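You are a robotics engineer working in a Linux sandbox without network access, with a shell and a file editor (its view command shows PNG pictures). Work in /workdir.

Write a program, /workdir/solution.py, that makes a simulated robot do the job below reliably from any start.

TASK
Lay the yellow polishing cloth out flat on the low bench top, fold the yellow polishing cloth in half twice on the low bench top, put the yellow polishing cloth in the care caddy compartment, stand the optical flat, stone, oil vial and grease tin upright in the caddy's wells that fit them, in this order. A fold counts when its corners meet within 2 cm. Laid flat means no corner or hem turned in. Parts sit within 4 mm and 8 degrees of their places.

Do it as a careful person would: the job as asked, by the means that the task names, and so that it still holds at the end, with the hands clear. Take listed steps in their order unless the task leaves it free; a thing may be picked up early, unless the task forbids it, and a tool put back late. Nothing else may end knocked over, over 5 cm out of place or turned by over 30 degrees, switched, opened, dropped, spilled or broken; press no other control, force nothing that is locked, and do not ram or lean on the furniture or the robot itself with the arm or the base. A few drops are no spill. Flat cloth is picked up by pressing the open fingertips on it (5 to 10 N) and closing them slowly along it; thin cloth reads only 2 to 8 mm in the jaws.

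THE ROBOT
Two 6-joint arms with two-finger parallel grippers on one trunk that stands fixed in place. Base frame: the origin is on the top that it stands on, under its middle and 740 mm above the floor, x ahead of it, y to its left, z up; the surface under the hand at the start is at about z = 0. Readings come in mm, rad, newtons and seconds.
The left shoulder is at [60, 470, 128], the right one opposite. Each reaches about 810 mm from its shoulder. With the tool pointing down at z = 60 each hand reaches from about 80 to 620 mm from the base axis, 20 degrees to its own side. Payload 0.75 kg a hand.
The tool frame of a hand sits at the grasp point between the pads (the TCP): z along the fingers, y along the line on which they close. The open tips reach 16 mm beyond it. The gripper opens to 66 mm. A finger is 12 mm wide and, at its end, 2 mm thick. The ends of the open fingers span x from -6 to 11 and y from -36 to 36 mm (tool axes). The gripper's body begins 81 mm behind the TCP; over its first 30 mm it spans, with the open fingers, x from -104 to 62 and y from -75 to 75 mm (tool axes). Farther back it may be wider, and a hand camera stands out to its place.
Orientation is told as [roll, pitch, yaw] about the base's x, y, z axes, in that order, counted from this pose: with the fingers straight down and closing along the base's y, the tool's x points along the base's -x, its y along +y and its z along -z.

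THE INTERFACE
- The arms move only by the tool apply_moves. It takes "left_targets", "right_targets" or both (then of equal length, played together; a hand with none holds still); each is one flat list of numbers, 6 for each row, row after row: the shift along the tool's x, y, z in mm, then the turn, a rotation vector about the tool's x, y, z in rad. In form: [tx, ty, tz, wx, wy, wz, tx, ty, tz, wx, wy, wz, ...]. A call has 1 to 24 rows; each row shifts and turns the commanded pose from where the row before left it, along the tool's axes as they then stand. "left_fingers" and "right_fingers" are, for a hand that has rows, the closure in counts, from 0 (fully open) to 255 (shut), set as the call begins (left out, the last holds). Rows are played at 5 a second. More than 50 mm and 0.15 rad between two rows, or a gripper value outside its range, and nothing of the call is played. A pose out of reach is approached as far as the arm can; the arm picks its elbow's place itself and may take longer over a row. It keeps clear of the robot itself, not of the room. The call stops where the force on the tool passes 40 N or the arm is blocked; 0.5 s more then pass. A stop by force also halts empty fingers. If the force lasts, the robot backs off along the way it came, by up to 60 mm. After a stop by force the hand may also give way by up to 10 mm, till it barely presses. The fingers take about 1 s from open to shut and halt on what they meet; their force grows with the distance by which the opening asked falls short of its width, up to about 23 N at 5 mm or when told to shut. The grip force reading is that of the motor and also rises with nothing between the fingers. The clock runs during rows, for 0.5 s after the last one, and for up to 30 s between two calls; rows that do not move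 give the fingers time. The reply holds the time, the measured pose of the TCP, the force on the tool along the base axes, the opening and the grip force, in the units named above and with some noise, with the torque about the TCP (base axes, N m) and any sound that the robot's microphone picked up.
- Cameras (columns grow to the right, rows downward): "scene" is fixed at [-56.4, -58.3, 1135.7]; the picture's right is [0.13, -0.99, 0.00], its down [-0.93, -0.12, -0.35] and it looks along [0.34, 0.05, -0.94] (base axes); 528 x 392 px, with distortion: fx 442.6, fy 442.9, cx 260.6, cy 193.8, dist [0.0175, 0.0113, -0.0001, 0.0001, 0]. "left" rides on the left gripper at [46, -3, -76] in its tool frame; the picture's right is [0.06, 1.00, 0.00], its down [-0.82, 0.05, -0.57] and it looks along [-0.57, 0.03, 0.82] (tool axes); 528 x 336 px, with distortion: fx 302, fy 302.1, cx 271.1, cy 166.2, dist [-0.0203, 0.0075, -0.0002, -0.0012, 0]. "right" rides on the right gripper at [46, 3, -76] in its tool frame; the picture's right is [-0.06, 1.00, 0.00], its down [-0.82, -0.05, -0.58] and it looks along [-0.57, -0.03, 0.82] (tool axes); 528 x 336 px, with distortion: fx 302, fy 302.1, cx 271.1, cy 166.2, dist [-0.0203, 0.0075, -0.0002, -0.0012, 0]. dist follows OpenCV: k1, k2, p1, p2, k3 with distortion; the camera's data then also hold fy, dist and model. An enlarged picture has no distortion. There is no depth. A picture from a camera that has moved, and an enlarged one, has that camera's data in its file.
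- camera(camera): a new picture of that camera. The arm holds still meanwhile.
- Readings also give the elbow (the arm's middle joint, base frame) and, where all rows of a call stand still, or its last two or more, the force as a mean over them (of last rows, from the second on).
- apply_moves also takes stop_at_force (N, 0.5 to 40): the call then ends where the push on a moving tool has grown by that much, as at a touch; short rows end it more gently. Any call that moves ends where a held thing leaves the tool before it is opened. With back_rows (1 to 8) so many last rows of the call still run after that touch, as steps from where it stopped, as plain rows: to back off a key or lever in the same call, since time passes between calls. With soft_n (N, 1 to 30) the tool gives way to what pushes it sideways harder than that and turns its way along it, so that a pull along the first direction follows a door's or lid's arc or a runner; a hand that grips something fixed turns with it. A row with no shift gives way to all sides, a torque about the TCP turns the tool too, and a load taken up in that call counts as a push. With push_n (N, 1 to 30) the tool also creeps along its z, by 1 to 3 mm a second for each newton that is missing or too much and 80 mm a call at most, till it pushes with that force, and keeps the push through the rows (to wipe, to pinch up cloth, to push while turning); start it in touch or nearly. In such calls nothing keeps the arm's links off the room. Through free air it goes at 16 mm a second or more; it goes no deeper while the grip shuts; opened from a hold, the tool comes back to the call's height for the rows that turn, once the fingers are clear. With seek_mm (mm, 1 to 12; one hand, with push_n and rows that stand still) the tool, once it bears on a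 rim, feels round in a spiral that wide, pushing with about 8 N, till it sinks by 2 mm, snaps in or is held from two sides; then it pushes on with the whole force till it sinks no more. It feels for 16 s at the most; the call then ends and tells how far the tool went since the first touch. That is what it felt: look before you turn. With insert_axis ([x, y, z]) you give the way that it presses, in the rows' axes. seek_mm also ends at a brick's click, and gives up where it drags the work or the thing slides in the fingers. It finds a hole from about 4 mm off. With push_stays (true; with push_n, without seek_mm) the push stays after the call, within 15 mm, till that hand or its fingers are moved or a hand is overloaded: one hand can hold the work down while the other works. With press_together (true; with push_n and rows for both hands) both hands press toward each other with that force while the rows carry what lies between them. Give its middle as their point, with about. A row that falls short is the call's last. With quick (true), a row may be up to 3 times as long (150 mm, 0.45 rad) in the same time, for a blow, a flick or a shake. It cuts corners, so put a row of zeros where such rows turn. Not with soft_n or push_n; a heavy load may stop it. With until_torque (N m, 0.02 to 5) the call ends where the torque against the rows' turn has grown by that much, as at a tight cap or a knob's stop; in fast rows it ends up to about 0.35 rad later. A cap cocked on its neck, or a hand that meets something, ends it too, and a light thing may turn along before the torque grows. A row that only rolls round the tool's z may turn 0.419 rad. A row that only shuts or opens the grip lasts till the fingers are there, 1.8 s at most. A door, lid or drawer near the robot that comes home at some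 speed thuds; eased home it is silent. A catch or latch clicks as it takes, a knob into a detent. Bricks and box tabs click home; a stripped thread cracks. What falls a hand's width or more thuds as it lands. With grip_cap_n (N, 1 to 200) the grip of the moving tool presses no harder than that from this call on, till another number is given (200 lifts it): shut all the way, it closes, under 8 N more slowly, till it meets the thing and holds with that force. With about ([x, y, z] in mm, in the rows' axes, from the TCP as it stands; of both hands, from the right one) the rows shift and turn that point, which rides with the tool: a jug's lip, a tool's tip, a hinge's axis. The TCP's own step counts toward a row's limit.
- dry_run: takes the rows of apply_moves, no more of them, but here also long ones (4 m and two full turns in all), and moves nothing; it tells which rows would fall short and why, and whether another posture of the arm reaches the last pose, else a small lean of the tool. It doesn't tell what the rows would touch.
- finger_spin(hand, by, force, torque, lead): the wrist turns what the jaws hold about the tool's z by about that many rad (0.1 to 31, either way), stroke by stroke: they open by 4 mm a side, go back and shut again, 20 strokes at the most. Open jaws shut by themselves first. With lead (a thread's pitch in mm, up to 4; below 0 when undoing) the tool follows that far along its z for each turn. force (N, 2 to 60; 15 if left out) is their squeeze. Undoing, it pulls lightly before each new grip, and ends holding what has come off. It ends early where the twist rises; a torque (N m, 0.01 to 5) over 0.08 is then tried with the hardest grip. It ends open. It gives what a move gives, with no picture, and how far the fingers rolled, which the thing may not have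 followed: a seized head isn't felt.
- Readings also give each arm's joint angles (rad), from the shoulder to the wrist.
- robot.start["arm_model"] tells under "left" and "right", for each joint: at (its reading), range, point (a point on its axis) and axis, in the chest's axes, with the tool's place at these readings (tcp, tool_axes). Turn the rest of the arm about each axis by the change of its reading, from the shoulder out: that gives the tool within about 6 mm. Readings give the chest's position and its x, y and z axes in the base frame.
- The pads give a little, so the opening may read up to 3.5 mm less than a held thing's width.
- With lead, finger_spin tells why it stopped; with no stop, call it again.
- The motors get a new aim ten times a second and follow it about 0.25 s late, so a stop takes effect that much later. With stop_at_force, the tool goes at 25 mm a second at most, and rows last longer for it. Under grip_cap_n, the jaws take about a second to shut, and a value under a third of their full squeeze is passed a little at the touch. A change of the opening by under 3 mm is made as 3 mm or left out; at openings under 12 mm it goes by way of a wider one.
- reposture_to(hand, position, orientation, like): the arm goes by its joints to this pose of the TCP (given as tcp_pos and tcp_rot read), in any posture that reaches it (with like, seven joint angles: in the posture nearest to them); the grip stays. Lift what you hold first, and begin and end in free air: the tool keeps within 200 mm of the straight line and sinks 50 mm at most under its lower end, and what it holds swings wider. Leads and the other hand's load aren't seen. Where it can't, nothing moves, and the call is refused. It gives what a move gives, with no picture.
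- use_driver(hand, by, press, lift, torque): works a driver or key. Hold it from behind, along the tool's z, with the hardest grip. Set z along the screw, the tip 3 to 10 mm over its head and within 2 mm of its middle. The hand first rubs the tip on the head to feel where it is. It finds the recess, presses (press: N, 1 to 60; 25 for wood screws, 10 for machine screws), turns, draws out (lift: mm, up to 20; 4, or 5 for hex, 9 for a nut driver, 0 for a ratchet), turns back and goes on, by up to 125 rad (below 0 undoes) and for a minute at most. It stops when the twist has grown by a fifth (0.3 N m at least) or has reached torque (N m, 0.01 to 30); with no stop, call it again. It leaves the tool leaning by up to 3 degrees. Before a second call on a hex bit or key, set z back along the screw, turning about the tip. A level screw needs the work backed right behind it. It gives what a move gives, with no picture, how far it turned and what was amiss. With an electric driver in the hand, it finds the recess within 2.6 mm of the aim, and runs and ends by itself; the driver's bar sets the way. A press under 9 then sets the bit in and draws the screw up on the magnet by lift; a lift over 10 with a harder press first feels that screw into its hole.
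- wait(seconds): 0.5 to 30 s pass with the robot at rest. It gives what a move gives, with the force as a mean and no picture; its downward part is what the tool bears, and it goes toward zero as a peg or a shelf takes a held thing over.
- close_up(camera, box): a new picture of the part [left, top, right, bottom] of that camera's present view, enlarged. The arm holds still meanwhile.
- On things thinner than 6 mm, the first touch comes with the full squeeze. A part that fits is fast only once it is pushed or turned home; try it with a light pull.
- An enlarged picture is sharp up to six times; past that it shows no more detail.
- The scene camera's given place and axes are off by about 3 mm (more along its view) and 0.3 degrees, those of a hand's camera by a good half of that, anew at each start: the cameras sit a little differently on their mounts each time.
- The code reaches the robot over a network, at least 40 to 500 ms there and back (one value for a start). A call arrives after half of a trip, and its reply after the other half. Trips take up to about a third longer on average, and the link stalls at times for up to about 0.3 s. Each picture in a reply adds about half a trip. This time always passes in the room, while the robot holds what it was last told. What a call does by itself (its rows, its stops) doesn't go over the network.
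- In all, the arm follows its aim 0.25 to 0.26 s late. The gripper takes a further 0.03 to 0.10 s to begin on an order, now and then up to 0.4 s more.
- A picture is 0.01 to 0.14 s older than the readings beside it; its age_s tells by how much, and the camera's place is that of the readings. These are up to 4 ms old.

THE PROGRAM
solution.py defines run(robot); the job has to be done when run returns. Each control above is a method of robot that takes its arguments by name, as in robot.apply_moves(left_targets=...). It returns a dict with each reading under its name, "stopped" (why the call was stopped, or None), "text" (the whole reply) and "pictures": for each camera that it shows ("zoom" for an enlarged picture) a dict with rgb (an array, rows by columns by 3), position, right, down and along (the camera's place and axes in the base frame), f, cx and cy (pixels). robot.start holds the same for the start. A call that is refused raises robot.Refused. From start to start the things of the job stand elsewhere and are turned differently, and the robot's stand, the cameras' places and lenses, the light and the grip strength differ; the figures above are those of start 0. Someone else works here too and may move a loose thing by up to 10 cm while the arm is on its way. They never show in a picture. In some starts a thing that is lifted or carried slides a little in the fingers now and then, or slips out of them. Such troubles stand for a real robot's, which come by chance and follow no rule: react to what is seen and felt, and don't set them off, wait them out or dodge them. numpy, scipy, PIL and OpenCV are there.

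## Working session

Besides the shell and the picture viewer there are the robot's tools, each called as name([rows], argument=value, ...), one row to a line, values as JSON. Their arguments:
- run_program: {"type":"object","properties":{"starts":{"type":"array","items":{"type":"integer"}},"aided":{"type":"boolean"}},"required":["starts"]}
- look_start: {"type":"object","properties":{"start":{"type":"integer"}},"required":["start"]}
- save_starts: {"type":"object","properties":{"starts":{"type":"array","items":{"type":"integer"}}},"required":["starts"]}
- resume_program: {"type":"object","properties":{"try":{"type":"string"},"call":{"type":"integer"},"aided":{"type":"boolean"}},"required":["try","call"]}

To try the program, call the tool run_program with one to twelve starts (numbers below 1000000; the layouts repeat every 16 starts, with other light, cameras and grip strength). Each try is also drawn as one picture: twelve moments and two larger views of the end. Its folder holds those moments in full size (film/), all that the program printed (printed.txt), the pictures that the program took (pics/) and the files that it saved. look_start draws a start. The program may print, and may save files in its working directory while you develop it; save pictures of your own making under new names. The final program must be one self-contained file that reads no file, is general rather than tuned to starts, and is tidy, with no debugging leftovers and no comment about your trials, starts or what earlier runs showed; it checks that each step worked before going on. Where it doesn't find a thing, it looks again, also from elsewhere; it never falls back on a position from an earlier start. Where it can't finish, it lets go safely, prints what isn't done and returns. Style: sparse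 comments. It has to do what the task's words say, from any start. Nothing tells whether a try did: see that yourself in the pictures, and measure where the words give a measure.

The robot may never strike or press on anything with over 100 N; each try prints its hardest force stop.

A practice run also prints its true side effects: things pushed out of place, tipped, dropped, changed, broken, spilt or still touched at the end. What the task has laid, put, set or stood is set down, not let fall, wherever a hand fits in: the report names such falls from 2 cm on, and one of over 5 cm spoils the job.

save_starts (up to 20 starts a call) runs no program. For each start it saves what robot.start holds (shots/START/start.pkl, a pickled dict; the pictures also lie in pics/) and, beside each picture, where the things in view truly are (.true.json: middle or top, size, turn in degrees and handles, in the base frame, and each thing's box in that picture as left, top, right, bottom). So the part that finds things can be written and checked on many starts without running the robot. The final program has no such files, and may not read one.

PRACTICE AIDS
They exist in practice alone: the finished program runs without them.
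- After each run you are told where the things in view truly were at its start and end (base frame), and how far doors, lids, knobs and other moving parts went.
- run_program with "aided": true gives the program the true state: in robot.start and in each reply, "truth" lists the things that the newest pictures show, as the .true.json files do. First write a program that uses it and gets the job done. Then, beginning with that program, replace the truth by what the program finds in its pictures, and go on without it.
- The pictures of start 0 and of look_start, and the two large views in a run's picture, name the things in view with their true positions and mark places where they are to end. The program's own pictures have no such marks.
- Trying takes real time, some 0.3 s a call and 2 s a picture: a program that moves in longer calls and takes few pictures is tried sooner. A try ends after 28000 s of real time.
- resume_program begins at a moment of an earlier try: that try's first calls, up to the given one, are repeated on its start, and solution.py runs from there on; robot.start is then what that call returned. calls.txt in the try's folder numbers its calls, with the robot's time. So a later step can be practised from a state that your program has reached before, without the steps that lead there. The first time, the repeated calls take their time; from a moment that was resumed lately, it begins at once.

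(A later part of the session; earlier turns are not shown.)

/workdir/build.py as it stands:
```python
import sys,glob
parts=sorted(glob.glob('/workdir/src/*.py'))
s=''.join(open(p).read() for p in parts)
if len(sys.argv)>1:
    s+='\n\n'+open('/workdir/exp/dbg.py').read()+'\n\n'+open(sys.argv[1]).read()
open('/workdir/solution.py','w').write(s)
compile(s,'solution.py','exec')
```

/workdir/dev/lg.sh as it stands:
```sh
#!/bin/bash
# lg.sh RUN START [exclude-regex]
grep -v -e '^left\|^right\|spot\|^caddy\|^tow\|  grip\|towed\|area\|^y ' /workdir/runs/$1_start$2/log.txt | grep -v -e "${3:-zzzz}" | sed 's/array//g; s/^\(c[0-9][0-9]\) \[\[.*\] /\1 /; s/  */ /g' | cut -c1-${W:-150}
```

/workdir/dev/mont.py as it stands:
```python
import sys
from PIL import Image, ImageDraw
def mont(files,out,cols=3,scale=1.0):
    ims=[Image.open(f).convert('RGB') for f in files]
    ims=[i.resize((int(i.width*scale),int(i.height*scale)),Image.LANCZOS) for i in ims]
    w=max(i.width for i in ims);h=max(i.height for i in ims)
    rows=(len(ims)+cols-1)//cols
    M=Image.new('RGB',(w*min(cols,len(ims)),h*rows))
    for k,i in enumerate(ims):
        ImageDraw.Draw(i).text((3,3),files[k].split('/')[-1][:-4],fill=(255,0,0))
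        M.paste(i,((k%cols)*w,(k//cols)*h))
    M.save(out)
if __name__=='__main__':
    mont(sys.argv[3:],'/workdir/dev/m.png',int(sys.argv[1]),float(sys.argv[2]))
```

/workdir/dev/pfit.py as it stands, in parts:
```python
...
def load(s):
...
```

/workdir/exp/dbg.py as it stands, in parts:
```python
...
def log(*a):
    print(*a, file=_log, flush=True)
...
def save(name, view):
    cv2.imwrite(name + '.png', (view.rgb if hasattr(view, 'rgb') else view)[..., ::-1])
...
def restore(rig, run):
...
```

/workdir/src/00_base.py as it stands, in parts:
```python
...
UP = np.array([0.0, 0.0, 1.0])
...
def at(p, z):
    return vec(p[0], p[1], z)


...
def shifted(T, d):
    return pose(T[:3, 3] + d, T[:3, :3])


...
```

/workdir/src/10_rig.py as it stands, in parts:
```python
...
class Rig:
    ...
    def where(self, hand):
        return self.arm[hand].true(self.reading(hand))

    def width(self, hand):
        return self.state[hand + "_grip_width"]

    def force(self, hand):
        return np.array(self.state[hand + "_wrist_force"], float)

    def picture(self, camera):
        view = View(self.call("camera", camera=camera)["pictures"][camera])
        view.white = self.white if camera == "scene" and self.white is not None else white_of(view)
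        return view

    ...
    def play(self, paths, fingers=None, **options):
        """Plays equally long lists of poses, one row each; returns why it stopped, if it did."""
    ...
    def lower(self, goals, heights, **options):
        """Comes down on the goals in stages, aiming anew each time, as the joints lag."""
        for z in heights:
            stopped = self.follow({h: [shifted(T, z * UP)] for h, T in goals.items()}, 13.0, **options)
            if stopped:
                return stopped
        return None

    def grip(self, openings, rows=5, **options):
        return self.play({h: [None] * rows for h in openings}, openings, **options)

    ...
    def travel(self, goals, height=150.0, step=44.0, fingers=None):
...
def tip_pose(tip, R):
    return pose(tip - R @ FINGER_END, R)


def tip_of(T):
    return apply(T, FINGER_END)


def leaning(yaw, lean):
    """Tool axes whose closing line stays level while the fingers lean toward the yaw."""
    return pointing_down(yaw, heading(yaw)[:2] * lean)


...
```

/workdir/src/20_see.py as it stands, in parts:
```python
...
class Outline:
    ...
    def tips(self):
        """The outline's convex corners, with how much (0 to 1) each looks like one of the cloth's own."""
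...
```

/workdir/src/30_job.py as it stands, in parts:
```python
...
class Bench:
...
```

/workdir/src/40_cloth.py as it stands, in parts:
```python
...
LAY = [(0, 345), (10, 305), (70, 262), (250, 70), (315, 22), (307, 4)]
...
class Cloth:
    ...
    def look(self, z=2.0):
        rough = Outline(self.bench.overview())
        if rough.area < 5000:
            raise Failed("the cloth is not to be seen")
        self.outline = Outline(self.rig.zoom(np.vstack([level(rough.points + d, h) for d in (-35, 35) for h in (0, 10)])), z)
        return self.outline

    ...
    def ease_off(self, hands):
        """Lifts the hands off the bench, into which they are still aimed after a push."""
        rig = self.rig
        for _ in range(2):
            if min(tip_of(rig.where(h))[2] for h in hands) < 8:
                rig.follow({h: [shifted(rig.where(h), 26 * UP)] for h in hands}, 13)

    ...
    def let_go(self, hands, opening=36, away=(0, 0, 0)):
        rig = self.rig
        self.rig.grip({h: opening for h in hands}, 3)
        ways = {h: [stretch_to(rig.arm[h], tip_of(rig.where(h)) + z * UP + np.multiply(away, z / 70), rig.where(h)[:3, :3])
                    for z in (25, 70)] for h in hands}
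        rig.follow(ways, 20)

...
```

run_program(starts=[0,1,2,5,7,8,9,10,12,14], aided=true)

```text
start 0: the program ran to its end; ended at 422 s after 209 calls; force stops 0; side effects: none; picture: runs/058_start0/film.png
truly, at the start (base frame, mm): yellow polishing cloth middle [420.0, 336.0, 20.0], its own corners [[476.0, 338.0, 1.0], [420.0, 444.0, 16.0], [404.0, 343.0, 84.0], [357.0, 239.0, 1.0]], 24% lying open; low bench top top [230.0, -200.0, 0.0], turned 90.0 degrees; care caddy compartment top [417.0, -125.0, 5.0], turned 161.0 degrees; wooden care caddy middle [405.0, -158.0, 11.0], turned 161.0 degrees; round optical flat middle [302.0, 496.0, 34.0], turned -50.0 degrees; red deburring stone middle [232.0, 338.0, 35.0], turned 44.0 degrees; small oil vial middle [245.0, 252.0, 54.0], turned 174.0 degrees; small grease tin middle [267.0, 402.0, 36.0], turned 88.0 degrees; grey care kit board middle [266.0, 375.0, 9.0], turned 88.0 degrees
truly, at the end (base frame, mm): yellow polishing cloth middle [571.0, -182.0, 19.0], its own corners [[625.0, -213.0, 4.0], [547.0, -219.0, 20.0], [546.0, -180.0, 7.0], [563.0, -201.0, 1.0]], 15% lying open; low bench top top [230.0, -200.0, 0.0], turned 90.0 degrees; wooden care caddy middle [404.0, -448.0, 11.0], turned 161.0 degrees; red deburring stone middle [232.0, 338.0, 35.0], turned 44.0 degrees; small oil vial middle [245.0, 252.0, 54.0], turned 174.0 degrees; small grease tin middle [267.0, 402.0, 36.0], turned 88.0 degrees; grey care kit board middle [266.0, 375.0, 9.0], turned 88.0 degrees
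not flat

start 1: the program ran to its end; ended at 610 s after 265 calls; force stops 1, the hardest at 40 N; side effects: none; picture: runs/058_start1/film.png
truly, at the start (base frame, mm): yellow polishing cloth middle [495.0, 391.0, 22.0], its own corners [[538.0, 412.0, 1.0], [456.0, 480.0, 1.0], [553.0, 392.0, 1.0], [508.0, 238.0, 1.0]], 21% lying open; low bench top top [230.0, -200.0, 0.0], turned 90.0 degrees; care caddy compartment top [440.0, -223.0, 5.0], turned 6.0 degrees; wooden care caddy middle [436.0, -189.0, 11.0], turned 6.0 degrees; round optical flat middle [223.0, 482.0, 34.0], turned -4.0 degrees; red deburring stone middle [230.0, 322.0, 35.0], turned -124.0 degrees; small oil vial middle [331.0, 261.0, 14.0], turned -89.0 degrees; small grease tin middle [342.0, 400.0, 18.0], turned -89.0 degrees; grey care kit board middle [256.0, 375.0, 9.0], turned 89.0 degrees
truly, at the end (base frame, mm): yellow polishing cloth middle [318.0, -48.0, 8.0], its own corners [[256.0, -234.0, 17.0], [454.0, -37.0, 1.0], [234.0, 135.0, 4.0], [420.0, -37.0, 1.0]], 44% lying open; low bench top top [230.0, -200.0, 0.0], turned 90.0 degrees; care caddy compartment top [412.0, -476.0, 5.0], turned 7.0 degrees; wooden care caddy middle [408.0, -441.0, 11.0], turned 7.0 degrees; round optical flat middle [223.0, 482.0, 34.0], turned -4.0 degrees; small oil vial middle [331.0, 261.0, 14.0], turned -89.0 degrees; small grease tin middle [342.0, 400.0, 18.0], turned -89.0 degrees; grey care kit board middle [256.0, 375.0, 9.0], turned 89.0 degrees
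not flat

start 2: the program ran to its end; ended at 187 s after 117 calls; force stops 0; side effects: ck cloth is still touched; picture: runs/058_start2/film.png
truly, at the start (base frame, mm): yellow polishing cloth middle [489.0, 368.0, 22.0], its own corners [[537.0, 363.0, 1.0], [501.0, 458.0, 1.0], [549.0, 340.0, 11.0], [413.0, 237.0, 1.0]], 22% lying open; low bench top top [230.0, -200.0, 0.0], turned 90.0 degrees; care caddy compartment top [429.0, -220.0, 5.0], turned 142.0 degrees; wooden care caddy middle [408.0, -248.0, 11.0], turned 142.0 degrees; round optical flat middle [235.0, 467.0, 34.0], turned -59.0 degrees; red deburring stone middle [230.0, 386.0, 35.0], turned 106.0 degrees; small oil vial middle [335.0, 214.0, 14.0], turned -165.0 degrees; small grease tin middle [298.0, 402.0, 36.0], turned 79.0 degrees; grey care kit board middle [265.0, 370.0, 9.0], turned 100.0 degrees
truly, at the end (base frame, mm): yellow polishing cloth middle [399.0, -70.0, 10.0], its own corners [[426.0, -205.0, 6.0], [264.0, -77.0, 7.0], [497.0, 68.0, 1.0], [418.0, -65.0, 1.0]], 41% lying open; low bench top top [230.0, -200.0, 0.0], turned 90.0 degrees; care caddy compartment top [429.0, -488.0, 5.0], turned 141.0 degrees; wooden care caddy middle [408.0, -516.0, 11.0], turned 141.0 degrees; round optical flat middle [235.0, 467.0, 34.0], turned -59.0 degrees; small oil vial middle [335.0, 214.0, 14.0], turned -165.0 degrees; small grease tin middle [298.0, 402.0, 36.0], turned 79.0 degrees; grey care kit board middle [265.0, 370.0, 9.0], turned 100.0 degrees
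FAILED the left hand cannot reach [493.  66.  61.]

start 5: the program ran to its end; ended at 464 s after 215 calls; force stops 0; side effects: none; picture: runs/058_start5/film.png
truly, at the start (base frame, mm): yellow polishing cloth middle [487.0, 410.0, 19.0], its own corners [[534.0, 423.0, 1.0], [481.0, 524.0, 1.0], [548.0, 390.0, 8.0], [447.0, 286.0, 1.0]], 21% lying open; low bench top top [230.0, -200.0, 0.0], turned 90.0 degrees; care caddy compartment top [359.0, -232.0, 5.0], turned -152.0 degrees; wooden care caddy middle [375.0, -263.0, 11.0], turned -152.0 degrees; round optical flat middle [297.0, 409.0, 25.0], turned 175.0 degrees; red deburring stone middle [246.0, 251.0, 9.0], turned 9.0 degrees; small oil vial middle [178.0, 307.0, 54.0], turned 43.0 degrees; small grease tin middle [205.0, 390.0, 36.0], turned 99.0 degrees; grey care kit board middle [218.0, 356.0, 9.0], turned 70.0 degrees
truly, at the end (base frame, mm): yellow polishing cloth middle [316.0, -32.0, 4.0], its own corners [[178.0, 110.0, 1.0], [452.0, 131.0, 5.0], [437.0, -180.0, 1.0], [166.0, -193.0, 1.0]], 87% lying open; low bench top top [230.0, -200.0, 0.0], turned 90.0 degrees; care caddy compartment top [359.0, -434.0, 5.0], turned -152.0 degrees; wooden care caddy middle [375.0, -465.0, 11.0], turned -152.0 degrees; round optical flat middle [297.0, 409.0, 25.0], turned 175.0 degrees; red deburring stone middle [246.0, 251.0, 9.0], turned 9.0 degrees; small oil vial middle [178.0, 307.0, 54.0], turned 43.0 degrees; small grease tin middle [205.0, 390.0, 36.0], turned 99.0 degrees; grey care kit board middle [218.0, 356.0, 9.0], turned 70.0 degrees
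not flat

start 7: the program ran to its end; ended at 481 s after 238 calls; force stops 0; side effects: none; picture: runs/058_start7/film.png
truly, at the start (base frame, mm): yellow polishing cloth middle [481.0, 404.0, 17.0], its own corners [[524.0, 398.0, 1.0], [473.0, 495.0, 1.0], [560.0, 425.0, 12.0], [405.0, 276.0, 1.0]], 22% lying open; low bench top top [230.0, -150.0, 0.0], turned 90.0 degrees; care caddy compartment top [348.0, -211.0, 5.0], turned -69.0 degrees; wooden care caddy middle [381.0, -198.0, 11.0], turned -69.0 degrees; round optical flat middle [273.0, 523.0, 34.0], turned 160.0 degrees; red deburring stone middle [248.0, 340.0, 29.0], turned 69.0 degrees; small oil vial middle [398.0, 316.0, 14.0], turned -96.0 degrees; small grease tin middle [389.0, 512.0, 18.0], turned 95.0 degrees; grey care kit board middle [304.0, 427.0, 9.0], turned 89.0 degrees
truly, at the end (base frame, mm): yellow polishing cloth middle [265.0, -67.0, 15.0], its own corners [[204.0, -117.0, 1.0], [259.0, 93.0, 1.0], [206.0, -30.0, 13.0], [177.0, -97.0, 1.0]], 26% lying open; low bench top top [230.0, -150.0, 0.0], turned 90.0 degrees; care caddy compartment top [348.0, -445.0, 5.0], turned -68.0 degrees; wooden care caddy middle [380.0, -432.0, 11.0], turned -68.0 degrees; round optical flat middle [273.0, 523.0, 34.0], turned 160.0 degrees; small oil vial middle [398.0, 316.0, 14.0], turned -96.0 degrees; small grease tin middle [389.0, 512.0, 18.0], turned 95.0 degrees; grey care kit board middle [304.0, 427.0, 9.0], turned 89.0 degrees
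not flat

start 8: the program ran to its end; ended at 353 s after 196 calls; force stops 0; side effects: none; picture: runs/058_start8/film.png
truly, at the start (base frame, mm): yellow polishing cloth middle [527.0, 373.0, 22.0], its own corners [[572.0, 365.0, 1.0], [553.0, 469.0, 1.0], [581.0, 357.0, 1.0], [474.0, 273.0, 1.0]], 21% lying open; low bench top top [230.0, -200.0, 0.0], turned 90.0 degrees; care caddy compartment top [439.0, -254.0, 5.0], turned 20.0 degrees; wooden care caddy middle [427.0, -221.0, 11.0], turned 20.0 degrees; round optical flat middle [241.0, 474.0, 34.0], turned 18.0 degrees; red deburring stone middle [242.0, 312.0, 35.0], turned 78.0 degrees; small oil vial middle [303.0, 415.0, 54.0], turned 60.0 degrees; small grease tin middle [247.0, 367.0, 36.0], turned 119.0 degrees; grey care kit board middle [249.0, 346.0, 9.0], turned 78.0 degrees
truly, at the end (base frame, mm): yellow polishing cloth middle [288.0, -29.0, 3.0], its own corners [[218.0, -252.0, 1.0], [426.0, -38.0, 1.0], [234.0, 200.0, 10.0], [356.0, -22.0, 1.0]], 49% lying open; low bench top top [230.0, -200.0, 0.0], turned 90.0 degrees; care caddy compartment top [421.0, -503.0, 5.0], turned 20.0 degrees; wooden care caddy middle [409.0, -470.0, 11.0], turned 20.0 degrees; round optical flat middle [241.0, 474.0, 34.0], turned 18.0 degrees; small oil vial middle [303.0, 415.0, 54.0], turned 60.0 degrees; small grease tin middle [247.0, 367.0, 36.0], turned 119.0 degrees; grey care kit board middle [249.0, 346.0, 9.0], turned 78.0 degrees
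not flat

start 9: the program ran to its end; ended at 542 s after 249 calls; force stops 1, the hardest at 40 N; side effects: none; picture: runs/058_start9/film.png
truly, at the start (base frame, mm): yellow polishing cloth middle [509.0, 318.0, 18.0], its own corners [[553.0, 319.0, 1.0], [501.0, 398.0, 1.0], [573.0, 329.0, 5.0], [446.0, 218.0, 1.0]], 22% lying open; low bench top top [230.0, -200.0, 0.0], turned 90.0 degrees; care caddy compartment top [442.0, -281.0, 5.0], turned -8.0 degrees; wooden care caddy middle [447.0, -246.0, 11.0], turned -8.0 degrees; round optical flat middle [258.0, 430.0, 34.0], turned 174.0 degrees; red deburring stone middle [308.0, 295.0, 9.0], turned 164.0 degrees; small oil vial middle [202.0, 218.0, 54.0], turned 142.0 degrees; small grease tin middle [173.0, 361.0, 18.0], turned -105.0 degrees; grey care kit board middle [241.0, 320.0, 9.0], turned 74.0 degrees
truly, at the end (base frame, mm): yellow polishing cloth middle [301.0, -52.0, 13.0], its own corners [[308.0, -122.0, 1.0], [304.0, -104.0, 1.0], [295.0, 101.0, 1.0], [247.0, 35.0, 38.0]], 30% lying open; low bench top top [230.0, -200.0, 0.0], turned 90.0 degrees; care caddy compartment top [405.0, -518.0, 5.0], turned -8.0 degrees; wooden care caddy middle [410.0, -483.0, 11.0], turned -8.0 degrees; round optical flat middle [258.0, 430.0, 34.0], turned 174.0 degrees; red deburring stone middle [308.0, 295.0, 9.0], turned 164.0 degrees; small oil vial middle [202.0, 218.0, 54.0], turned 142.0 degrees; small grease tin middle [173.0, 361.0, 18.0], turned -105.0 degrees; grey care kit board middle [241.0, 320.0, 9.0], turned 74.0 degrees
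not flat

start 10: the program ran to its end; ended at 561 s after 289 calls; force stops 0; side effects: none; picture: runs/058_start10/film.png
truly, at the start (base frame, mm): yellow polishing cloth middle [547.0, 367.0, 21.0], its own corners [[584.0, 370.0, 1.0], [526.0, 456.0, 1.0], [608.0, 385.0, 8.0], [496.0, 216.0, 1.0]], 21% lying open; low bench top top [230.0, -200.0, 0.0], turned 90.0 degrees; care caddy compartment top [353.0, -81.0, 5.0], turned -148.0 degrees; wooden care caddy middle [372.0, -111.0, 11.0], turned -148.0 degrees; round optical flat middle [296.0, 234.0, 34.0], turned 40.0 degrees; red deburring stone middle [199.0, 304.0, 9.0], turned -63.0 degrees; small oil vial middle [297.0, 400.0, 54.0], turned 77.0 degrees; small grease tin middle [234.0, 376.0, 36.0], turned 35.0 degrees; grey care kit board middle [272.0, 359.0, 9.0], turned 91.0 degrees
truly, at the end (base frame, mm): yellow polishing cloth middle [282.0, -12.0, 12.0], its own corners [[244.0, 27.0, 33.0], [288.0, -66.0, 1.0], [261.0, -202.0, 8.0], [259.0, -57.0, 1.0]], 24% lying open; low bench top top [230.0, -200.0, 0.0], turned 90.0 degrees; care caddy compartment top [361.0, -454.0, 5.0], turned -147.0 degrees; wooden care caddy middle [380.0, -483.0, 11.0], turned -147.0 degrees; round optical flat middle [296.0, 234.0, 34.0], turned 40.0 degrees; small oil vial middle [297.0, 400.0, 54.0], turned 77.0 degrees; small grease tin middle [234.0, 376.0, 36.0], turned 35.0 degrees; grey care kit board middle [272.0, 359.0, 9.0], turned 91.0 degrees
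not flat

start 12: the program ran to its end; ended at 333 s after 191 calls; force stops 0; side effects: none; picture: runs/058_start12/film.png
truly, at the start (base frame, mm): yellow polishing cloth middle [537.0, 314.0, 21.0], its own corners [[583.0, 315.0, 1.0], [539.0, 408.0, 1.0], [586.0, 314.0, 78.0], [463.0, 174.0, 1.0]], 22% lying open; low bench top top [280.0, -200.0, 0.0], turned 90.0 degrees; care caddy compartment top [452.0, -345.0, 5.0], turned 11.0 degrees; wooden care caddy middle [445.0, -310.0, 11.0], turned 11.0 degrees; round optical flat middle [390.0, 338.0, 22.0], turned -69.0 degrees; red deburring stone middle [284.0, 301.0, 35.0], turned 160.0 degrees; small oil vial middle [398.0, 271.0, 14.0], turned -76.0 degrees; small grease tin middle [293.0, 377.0, 36.0], turned 104.0 degrees; grey care kit board middle [300.0, 350.0, 9.0], turned 104.0 degrees
truly, at the end (base frame, mm): yellow polishing cloth middle [311.0, -19.0, 12.0], its own corners [[456.0, -49.0, 1.0], [245.0, -200.0, 1.0], [437.0, 41.0, 1.0], [237.0, 107.0, 2.0]], 42% lying open; low bench top top [280.0, -200.0, 0.0], turned 90.0 degrees; care caddy compartment top [420.0, -490.0, 5.0], turned 11.0 degrees; wooden care caddy middle [413.0, -455.0, 11.0], turned 11.0 degrees; round optical flat middle [390.0, 338.0, 22.0], turned -69.0 degrees; red deburring stone middle [284.0, 301.0, 35.0], turned 160.0 degrees; small oil vial middle [398.0, 271.0, 14.0], turned -76.0 degrees; small grease tin middle [293.0, 377.0, 36.0], turned 104.0 degrees; grey care kit board middle [300.0, 350.0, 9.0], turned 104.0 degrees
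not flat

start 14: the program ran to its end; ended at 453 s after 216 calls; force stops 0; side effects: none; picture: runs/058_start14/film.png
truly, at the start (base frame, mm): yellow polishing cloth middle [510.0, 432.0, 19.0], its own corners [[554.0, 440.0, 1.0], [471.0, 527.0, 1.0], [574.0, 477.0, 1.0], [492.0, 295.0, 1.0]], 21% lying open; low bench top top [230.0, -200.0, 0.0], turned 90.0 degrees; care caddy compartment top [348.0, -220.0, 5.0], turned -33.0 degrees; wooden care caddy middle [367.0, -191.0, 11.0], turned -33.0 degrees; round optical flat middle [320.0, 498.0, 22.0], turned 98.0 degrees; red deburring stone middle [282.0, 308.0, 35.0], turned -95.0 degrees; small oil vial middle [341.0, 416.0, 14.0], turned 97.0 degrees; small grease tin middle [218.0, 475.0, 36.0], turned -42.0 degrees; grey care kit board middle [252.0, 386.0, 9.0], turned 99.0 degrees
truly, at the end (base frame, mm): yellow polishing cloth middle [309.0, -84.0, 13.0], its own corners [[333.0, -96.0, 1.0], [255.0, 113.0, 11.0], [285.0, -127.0, 1.0], [235.0, -246.0, 8.0]], 35% lying open; low bench top top [230.0, -200.0, 0.0], turned 90.0 degrees; care caddy compartment top [368.0, -494.0, 5.0], turned -32.0 degrees; wooden care caddy middle [386.0, -465.0, 11.0], turned -32.0 degrees; round optical flat middle [320.0, 498.0, 22.0], turned 98.0 degrees; red deburring stone middle [282.0, 308.0, 35.0], turned -95.0 degrees; small oil vial middle [341.0, 416.0, 14.0], turned 97.0 degrees; grey care kit board middle [252.0, 386.0, 9.0], turned 99.0 degrees
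not flat
```

```bash
cd /workdir; for s in 0 1 8 9; do echo == $s; W=130 dev/lg.sh 058 $s 'pinch\|quad\|catch\|draw\|caught'; done; python3 dev/mont.py 12 0.27 runs/058_start{0,1,5,7,8,9,10,12,14,2}/c0*.png
```

```text
== 0
c00 0.24 top 84.0
 lift left [392.6 218.2 0. ]
c01 0.53 top 36.0
 pair 6.5 [464.2 1.1] [ 243.9 -215.2] 313 True
 hung [[132, 115, 334], [147, -194, 355], [130, -175, 75], [107, 121, 99]] [2.6, 2.6] [[141, 96, 346], [145, -182, 344]]
 down [[449, 113, 17], [457, -192, 36], [210, -184, 1], [205, 123, 4]] [2.4, 2.6] [[456, 94, 28], [454, -181, 26]]
c02 0.89 top 19.0
 pair 7.7 [229.2 95.7] [ 256.9 -211.3] 313 True
 hung [[581, 115, 79], [559, -191, 79], [557, -181, 324], [556, 102, 317]] [2.4, 2.6] [[554, 93, 338], [554, -181, 338]]
 down [[464, 116, 2], [465, -197, 1], [245, -191, 12], [240, 113, 15]] [2.4, 2.6] [[251, 96, 26], [251, -188, 23]]
c03 0.94 top 13.0
 pair 6.6 [ 174.7 -196.1] [174.6 111.7] 313 True
 hung [[566, 122, 79], [555, -188, 78], [563, -187, 318], [555, 95, 325]] [2.8, 2.8] [[554, 94, 335], [555, -185, 335]]
 down [[460, 125, 1], [465, -190, 1], [252, -197, 9], [246, 101, 13]] [2.8, 2.8] [[253, 94, 23], [252, -188, 24]]
c04 0.94 top 14.0
 pair 6.3 [ 172.4 -196.7] [174.2 106.2] 313 True
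 hung [[563, 126, 74], [573, -185, 77], [558, -179, 320], [556, 97, 321]] [2.8, 2.8] [[555, 93, 334], [553, -178, 336]]
 down [[455, 134, 1], [467, -180, 1], [245, -194, 13], [244, 104, 18]] [2.8, 2.8] [[251, 93, 28], [252, -189, 26]]
c05 0.91 top 19.0
 pair 5.5 [ 171.8 -194.4] [ 466.5 -179.1] 313 True
SHORT left [ 176.5 -163.5 140. ] [ 175. -154.5 109.5] call 195 []
 hung [[561, -163, 79], [547, -182, 333], [557, 77, 318], [551, 98, 114]] [2.8, 2.2] [[538, 69, 342], [547, -166, 350]]
 STOP 206 stopped in row 6 (left hand): the held thing left the tool; the commanded pose is now the measured one [0.0, 2.2]
== 1
c00 0.21 top 60.0
 lift left [514.5 273.4 0. ]
c01 0.26 top 39.0
 lift right [437.5 0.2 0. ]
travel fell short {'left': (([204.3, 721.7, 250. ]), ([271.8, 686.7, 238. ])), 'right': (([ 204.3, -721.5, 250. ]), ([ 288. , -676
c02 0.21 top 45.0
 lift right [ 250.9 -168. 0. ]
c03 0.35 top 39.0
 lift right [ 267.7 -185.4 0. ]
 STOP 201 stopped in row 9 (left hand): the held thing left the tool; the commanded pose is now the measured one [0.3, 8.0]
 STOP 205 stopped in row 4 (left hand): the force on the tool passed its limit at 40 N (the readings are from after the stop); the
travel stopped in row 4 (left hand): the force on the tool passed its limit at 40 N (the readings are from after the stop); the co
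c04 0.16 top 75.0
 lift right [421.4 -34. 0. ]
c05 0.41 top 36.0
 pair 3.9 [403.3 -98. ] [290.6 28.2] 169 False
 lift left [263.7 69.6 0. ]
== 8
c00 0.21 top 65.0
 lift left [479.4 278.6 0. ]
c01 0.44 top 47.0
 pair 3.8 [387. 69.6] [263.6 144. ] 144 False
 lift right [395.5 -29.3 0. ]
c02 0.44 top 48.0
 pair 3.8 [387. 69.3] [263.6 145. ] 145 False
 lift right [392. -28.8 0. ]
c03 0.44 top 33.0
 lift right [385. -26.2 0. ]
c04 0.44 top 33.0
 lift right [381.3 -26.3 0. ]
c05 0.43 top 34.0
 lift left [361.6 64.9 0. ]
== 9
c00 0.22 top 51.0
 lift left [467.6 217.5 0. ]
c01 0.32 top 46.0
 lift left [258.5 72.2 0. ]
 STOP 124 stopped in row 5 (right hand): the arm was blocked; the commanded pose is now the measured one [35.9, 35.9]
c02 0.3 top 61.0
 lift left [275.5 33.6 0. ]
c03 0.2 top 69.0
 lift right [438.9 -97.9 0. ]
c04 0.32 top 58.0
 lift right [ 282.4 -152.7 0. ]
 STOP 220 stopped in row 6 (right hand): the force on the tool passed its limit at 40 N (the readings are from after the stop); th
travel stopped in row 6 (right hand): the force on the tool passed its limit at 40 N (the readings are from after the stop); the c
c05 0.45 top 40.0
 pair 3.6 [498.2 7.8] [ 416.9 -140.2] 169 False
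 lift right [ 278.9 -167.1 0. ]
```

View /workdir/dev/m.png

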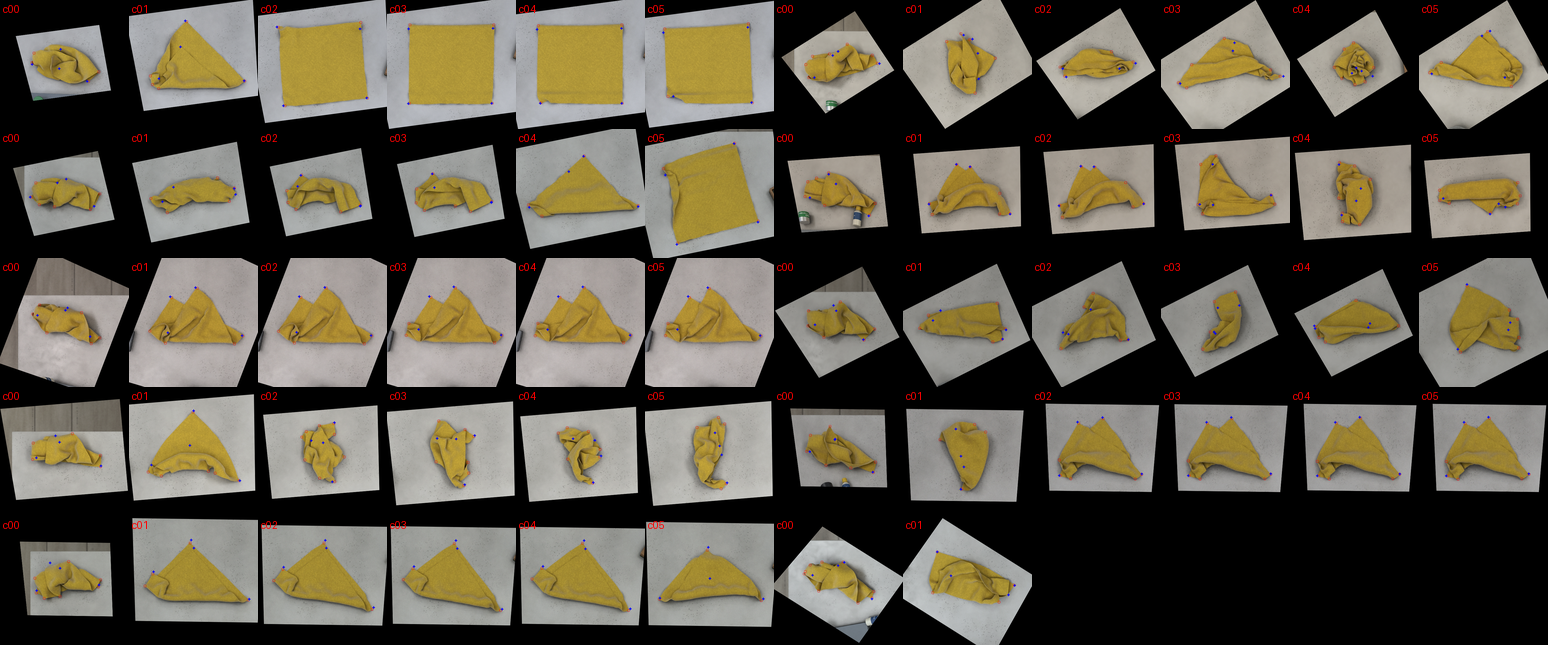

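```bash
cd /workdir && for s in 8 12 14 10 1; do echo == $s; W=120 dev/lg.sh 058 $s 'quad\|hung\|down\|draw\|^travel\|SHORT' | sed 's/\.[0-9]\{4,\}//g' | head -26; done
```

```text
== 8
c00 0.21 top 65.0
 lift left [479.4 278.6 0. ]
 pinch [('left', ([ 0.5, 1.2, -0.3]), 7.7)]
 catch [(([351. , 31.8, 273.8]), 0)]
 caught 1.8 [-8.1 18.8 31.4]
c01 0.44 top 47.0
 pair 3.8 [387. 69.6] [263.6 144. ] 144 False
 lift right [395.5 -29.3 0. ]
 pinch [('right', ([ 1.9, 2.2, -0.5]), 0.0)]
c02 0.44 top 48.0
 pair 3.8 [387. 69.3] [263.6 145. ] 145 False
 lift right [392. -28.8 0. ]
 pinch [('right', ([ 2.5, 1.8, -0.5]), 0.0)]
c03 0.44 top 33.0
 lift right [385. -26.2 0. ]
 pinch [('right', ([ 1.5, 3. , -0.4]), 0.0)]
c04 0.44 top 33.0
 lift right [381.3 -26.3 0. ]
 pinch [('right', ([ 4.3, 1.2, -0.4]), 1.0)]
c05 0.43 top 34.0
 lift left [361.6 64.9 0. ]
 pinch [('left', ([-1. , 0.5, -1.4]), 2.8)]
 catch [(([312.1, 8.6, 177.1]), 0)]
 caught 2.8 [-4.6 18.6 28.1]
== 12
c00 0.22 top 78.0
 lift left [485.3 185.8 0. ]
 pinch [('left', ([ 1. , 2.7, -0.2]), 3.0)]
 catch [(([380.9, 5. , 278.7]), 34)]
 catch [(([379.7, 3.1, 279.4]), 37)]
c01 0.3 top 59.0
 lift left [292.7 -34.3 0. ]
 pinch [('left', ([ 0.9, -3.4, 0.3]), 4.4)]
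 catch [(([406.3, 9.8, 308.3]), 13), (([395.6, -10.1, 309.2]), 17)]
 caught 2.9 [-3.6 21.2 18.8]
c02 0.42 top 49.0
 pair 3.4 [448.3 -56.1] [ 319. -150.7] 160 False
 lift right [422.4 -53.6 0. ]
 pinch [('right', ([ 3.3, 4. , -1.9]), 0.0)]
c03 0.42 top 49.0
 pair 3.9 [450.3 -54.9] [ 304. -154.5] 177 False
 lift right [420.4 -52.5 0. ]
 pinch [('right', ([ 1.6, 4.5, -1.6]), 0.0)]
c04 0.42 top 49.0
 pair 4.1 [451.3 -54.1] [ 307.8 -153.4] 174 False
 lift right [417.4 -51.3 0. ]
 pinch [('right', ([ 1.9, 3.8, -1.7]), 0.0)]
c05 0.42 top 49.0
 pair 4.2 [451.8 -53.2] [ 305.9 -154.3] 178 False
 lift right [414. -49.9 0. ]
 pinch [('right', ([ 1.7, 5.4, -1.9]), 0.0)]
== 14
c00 0.21 top 55.0
 lift left [512.8 518.3 0. ]
 pinch [('left', ([-0. , 1. , 0.2]), 1.9)]
 catch [(([287. , 32.6, 263.9]), 2), (([297.6, 53.9, 287.6]), 55)]
 caught 0.6 [-7.9 18.7 28.5]
 catch [(([275.7, 20. , 250. ]), 0)]
 caught 1.6 [-7.5 17.9 27.1]
c01 0.49 top 31.0
 pair 5.9 [426.9 6.4] [ 214.9 -209.6] 313 True
 pinch [('left', ([ 1.7, -3.7, -1.2]), 0.0), ('right', ([ 1.1, -1.7, -2.5]), 2.6)]
c02 0.49 top 29.0
 pair 5.5 [429.8 -37.3] [ 183.2 -216.7] 313 True
 pinch [('left', ([ -0.9, -15.2, 1.3]), 0.0), ('right', ([ 0.9, -2.5, -2.6]), 4.2)]
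c03 0.49 top 38.0
 pair 5.8 [423.6 -53.4] [ 173.9 -225.1] 313 True
 pinch [('left', ([ 1.2, -11.4, 1.2]), 0.0), ('right', ([-0. , -0.2, -2.4]), 2.2)]
c04 0.49 top 29.0
 pair 5.7 [407.9 -58. ] [ 157.6 -229.1] 313 False
 pair 3.8 [407.9 -58. ] [314.7 79.5] 166 False
 lift right [ 184.2 -199.2 0. ]
 pinch [('right', ([ 0.8, -1.7, -2.5]), 3.5)]
 catch [(([303.6, 46.2, 227.9]), 7)]
 caught 0.6 [ -9.6 -18.3 24.6]
 catch [(([301.6, 48.4, 230.6]), 13)]
 caught 1.6 [ -7.5 -17.7 25. ]
c05 0.43 top 38.0
== 10
c00 0.21 top 60.0
 lift left [512.6 233.8 0. ]
 pinch [('left', ([-0.9, -0.8, -1.6]), 9.0)]
 catch [(([357.9, 47. , 275.6]), 0)]
 caught 2.0 [-5.6 15.8 28.4]
c01 0.48 top 58.0
 pair 4.3 [496.6 -40.1] [331.4 100.2] 217 False
 pair 4.1 [496.6 -40.1] [ 344.9 -168. ] 198 False
 pair 2.5 [273.8 126.3] [412.9 41.9] 163 False
 lift right [ 269.9 -178. 0. ]
 pinch [('right', ([-0.8, -0.1, -1.9]), 3.0)]
 catch [(([329.2, 44. , 267.7]), 2)]
 caught 0.0 [ -8.2 -18.7 25.6]
 catch [(([328.4, 43.3, 267.2]), 2)]
 caught 0.0 [-10.7 -18.4 25. ]
c02 0.23 top 54.0
 lift right [279.2 -39.6 0. ]
 pinch [('right', ([-3.1, 1.7, 0.2]), 3.8)]
 catch [(([346. , 49.3, 279.6]), 1)]
 caught 0.0 [ -7.9 -16.4 25.9]
 catch [(([347.7, 48.6, 278.2]), 1)]
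 caught 0.0 [ -8.6 -17.1 26. ]
c03 0.26 top 52.0
 pair 3.8 [ 447.2 -101.8] [503.7 29.8] 313 False
 lift right [445.7 -71.8 0. ]
 pinch [('right', ([ 3.1, 2.2, -2. ]), 3.0)]
== 1
c00 0.21 top 60.0
 lift left [514.5 273.4 0. ]
 pinch [('left', ([-0.9, 0.8, -0. ]), 3.8)]
 catch [(([281.9, -24.7, 229.4]), 23)]
 catch [(([287.4, -30.7, 227.9]), 23)]
c01 0.26 top 39.0
 lift right [437.5 0.2 0. ]
 pinch [('right', ([1.4, 1.6, 1.9]), 3.5)]
 catch [(([293.9, -40.3, 350.1]), 2), (([345.3, 55.6, 357.8]), 7), (([359.2, 78.7, 356.8
 caught 7.3 [ -7.3 -16.9 27.9]
c02 0.21 top 45.0
 lift right [ 250.9 -168. 0. ]
 pinch [('right', ([-0.4, 0.1, -1.5]), 3.8)]
 catch [(([368.4, 1.1, 236.7]), 0)]
 caught 1.8 [ -9. -17.9 28. ]
c03 0.35 top 39.0
 lift right [ 267.7 -185.4 0. ]
 pinch [('right', ([-1. , -0.4, 1.8]), 11.5)]
 catch [(([345.2, 33.5, 263.2]), 1)]
 caught 0.0 [ -8.2 -16.3 27.1]
 catch [(([347. , 29.7, 261.4]), 2), (([357.7, 14.8, 277.9]), 39)]
 caught 2.1 [ -8.3 -17.4 27.6]
 STOP 201 stopped in row 9 (left hand): the held thing left the tool; the commanded pose is now the measured one [0.3, 8
 STOP 205 stopped in row 4 (left hand): the force on the tool passed its limit at 40 N (the readings are from after the 
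c04 0.16 top 75.0
 lift right [421.4 -34. 0. ]
```

```bash
cd /workdir && python3 dev/mont.py 5 0.58 runs/058_start12/low0[12].png runs/058_start10/low0[456].png runs/058_start1/low0[12].png runs/058_start14/low0[123].png; grep -n "" runs/058_start8/calls.txt | sed -n '84,100p' | cut -d: -f2 | tr '\n' ';'; grep "^c01 area" runs/058_start8/log.txt
```

```text
84 121.3 s apply_moves;85 127.4 s apply_moves;86 128.5 s apply_moves;87 129.7 s apply_moves;88 129.8 s camera;89 132.2 s apply_moves;90 133.3 s apply_moves;91 133.5 s camera;92 135.2 s apply_moves;93 137.3 s apply_moves;94 137.5 s camera;95 141.0 s apply_moves;96 146.5 s apply_moves;97 151.0 s apply_moves;98 153.5 s apply_moves;99 155.2 s apply_moves;100 160.8 s apply_moves;c01 area 41182 t 161.9 call 103
```

View /workdir/dev/m.png

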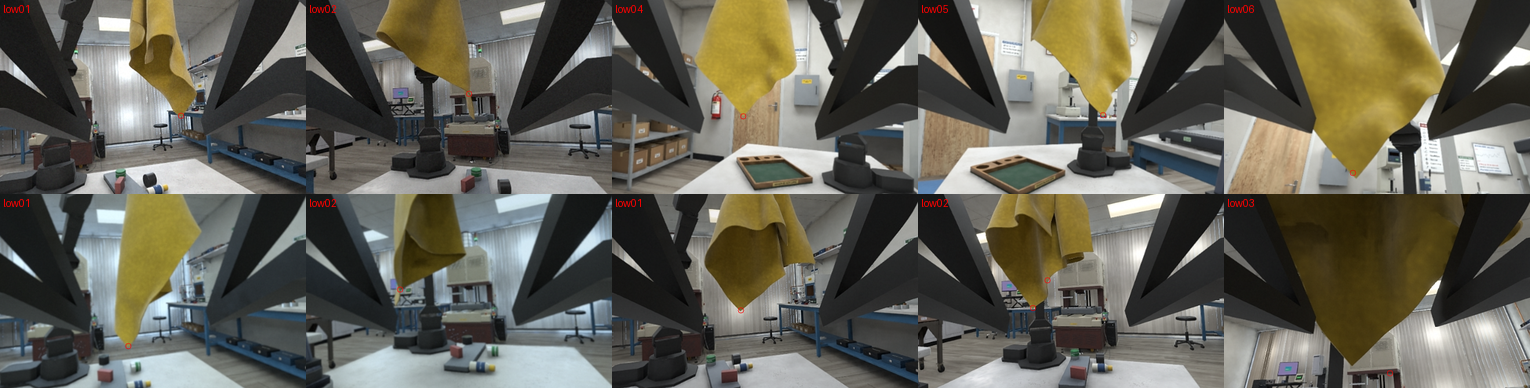

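```bash
cd /workdir
cat > exp/e43.py <<'E'
def run(robot):
    rig = Rig(robot); restore(rig, '058_start8'); bench = Bench(rig)
    home, bench.caddy, bench.board, bench.parts, _ = pickle.load(open('/workdir/runs/058_start8/bench.pkl', 'rb'))
    cloth = Cloth(bench); h = 'right'
    for k, (yaw, lean, rows, push) in enumerate(((0, 0, 7, 7), (0, 0, 18, 7), (0.9, 0, 7, 7), (0, 0, 7, 12), (0.9, 0.35, 7, 7), (-0.6, 0, 18, 9))):
        sh = cloth.look(); tip = max(sh.tips(), key=lambda t: t['at'][0])
        spot = tip['at'] + 46 * tip['inward']
        T = tip_pose(at(spot, 0), leaning(yaw, lean))
        rig.travel({h: shifted(T, 50 * UP)}, 140, fingers={h: 48})
        rig.lower({h: T}, (20, 8))
        def say(n):
            W = rig.where(h); log('   ', n, 'tip', tip_of(W) - tip_of(T), 'tilt mm', round(48 * W[2, 1], 1), 'F', rig.force(h), 'tq', np.array(rig.state[h + '_torque']) * 100, 'w', rig.width(h), 't', rig.state['time_s'])
        log((yaw, lean, rows, push), spot); say('over')
        rig.play({h: [None] * rows}, push_n=push); say('push')
        if k == 0: log(rig.state['text'][:300])
        save('p%d' % k, rig.picture(h).rgb[::-1, ::-1])
        rig.grip({h: 0}, 6, push_n=push); say('shut')
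        rig.grip({h: 58}, 6, push_n=push)
        cloth.ease_off([h]); cloth.let_go([h], 58)
E
python3 build.py exp/e43.py
```

```text
(no output)
```

resume_program(try="058_start8", call=103)

```text
start 8: the program ran to its end; ended at 369 s after 102 calls; force stops 0; side effects: none; picture: runs/059_start8/film.png
truly, at the start (base frame, mm): yellow polishing cloth middle [527.0, 373.0, 22.0], its own corners [[572.0, 365.0, 1.0], [553.0, 469.0, 1.0], [581.0, 357.0, 1.0], [474.0, 273.0, 1.0]], 21% lying open; low bench top top [230.0, -200.0, 0.0], turned 90.0 degrees; care caddy compartment top [439.0, -254.0, 5.0], turned 20.0 degrees; wooden care caddy middle [427.0, -221.0, 11.0], turned 20.0 degrees; round optical flat middle [241.0, 474.0, 34.0], turned 18.0 degrees; red deburring stone middle [242.0, 312.0, 35.0], turned 78.0 degrees; small oil vial middle [303.0, 415.0, 54.0], turned 60.0 degrees; small grease tin middle [247.0, 367.0, 36.0], turned 119.0 degrees; grey care kit board middle [249.0, 346.0, 9.0], turned 78.0 degrees
truly, at the end (base frame, mm): yellow polishing cloth middle [289.0, 5.0, 7.0], its own corners [[430.0, -61.0, 2.0], [247.0, -192.0, 10.0], [399.0, 81.0, 1.0], [277.0, 130.0, 19.0]], 46% lying open; low bench top top [230.0, -200.0, 0.0], turned 90.0 degrees; care caddy compartment top [421.0, -503.0, 5.0], turned 20.0 degrees; wooden care caddy middle [409.0, -470.0, 11.0], turned 20.0 degrees; round optical flat middle [241.0, 474.0, 34.0], turned 18.0 degrees; red deburring stone middle [242.0, 312.0, 35.0], turned 78.0 degrees; small oil vial middle [303.0, 415.0, 54.0], turned 60.0 degrees; small grease tin middle [247.0, 367.0, 36.0], turned 119.0 degrees; grey care kit board middle [249.0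, 346.0, 9.0], turned 78.0 degrees
```

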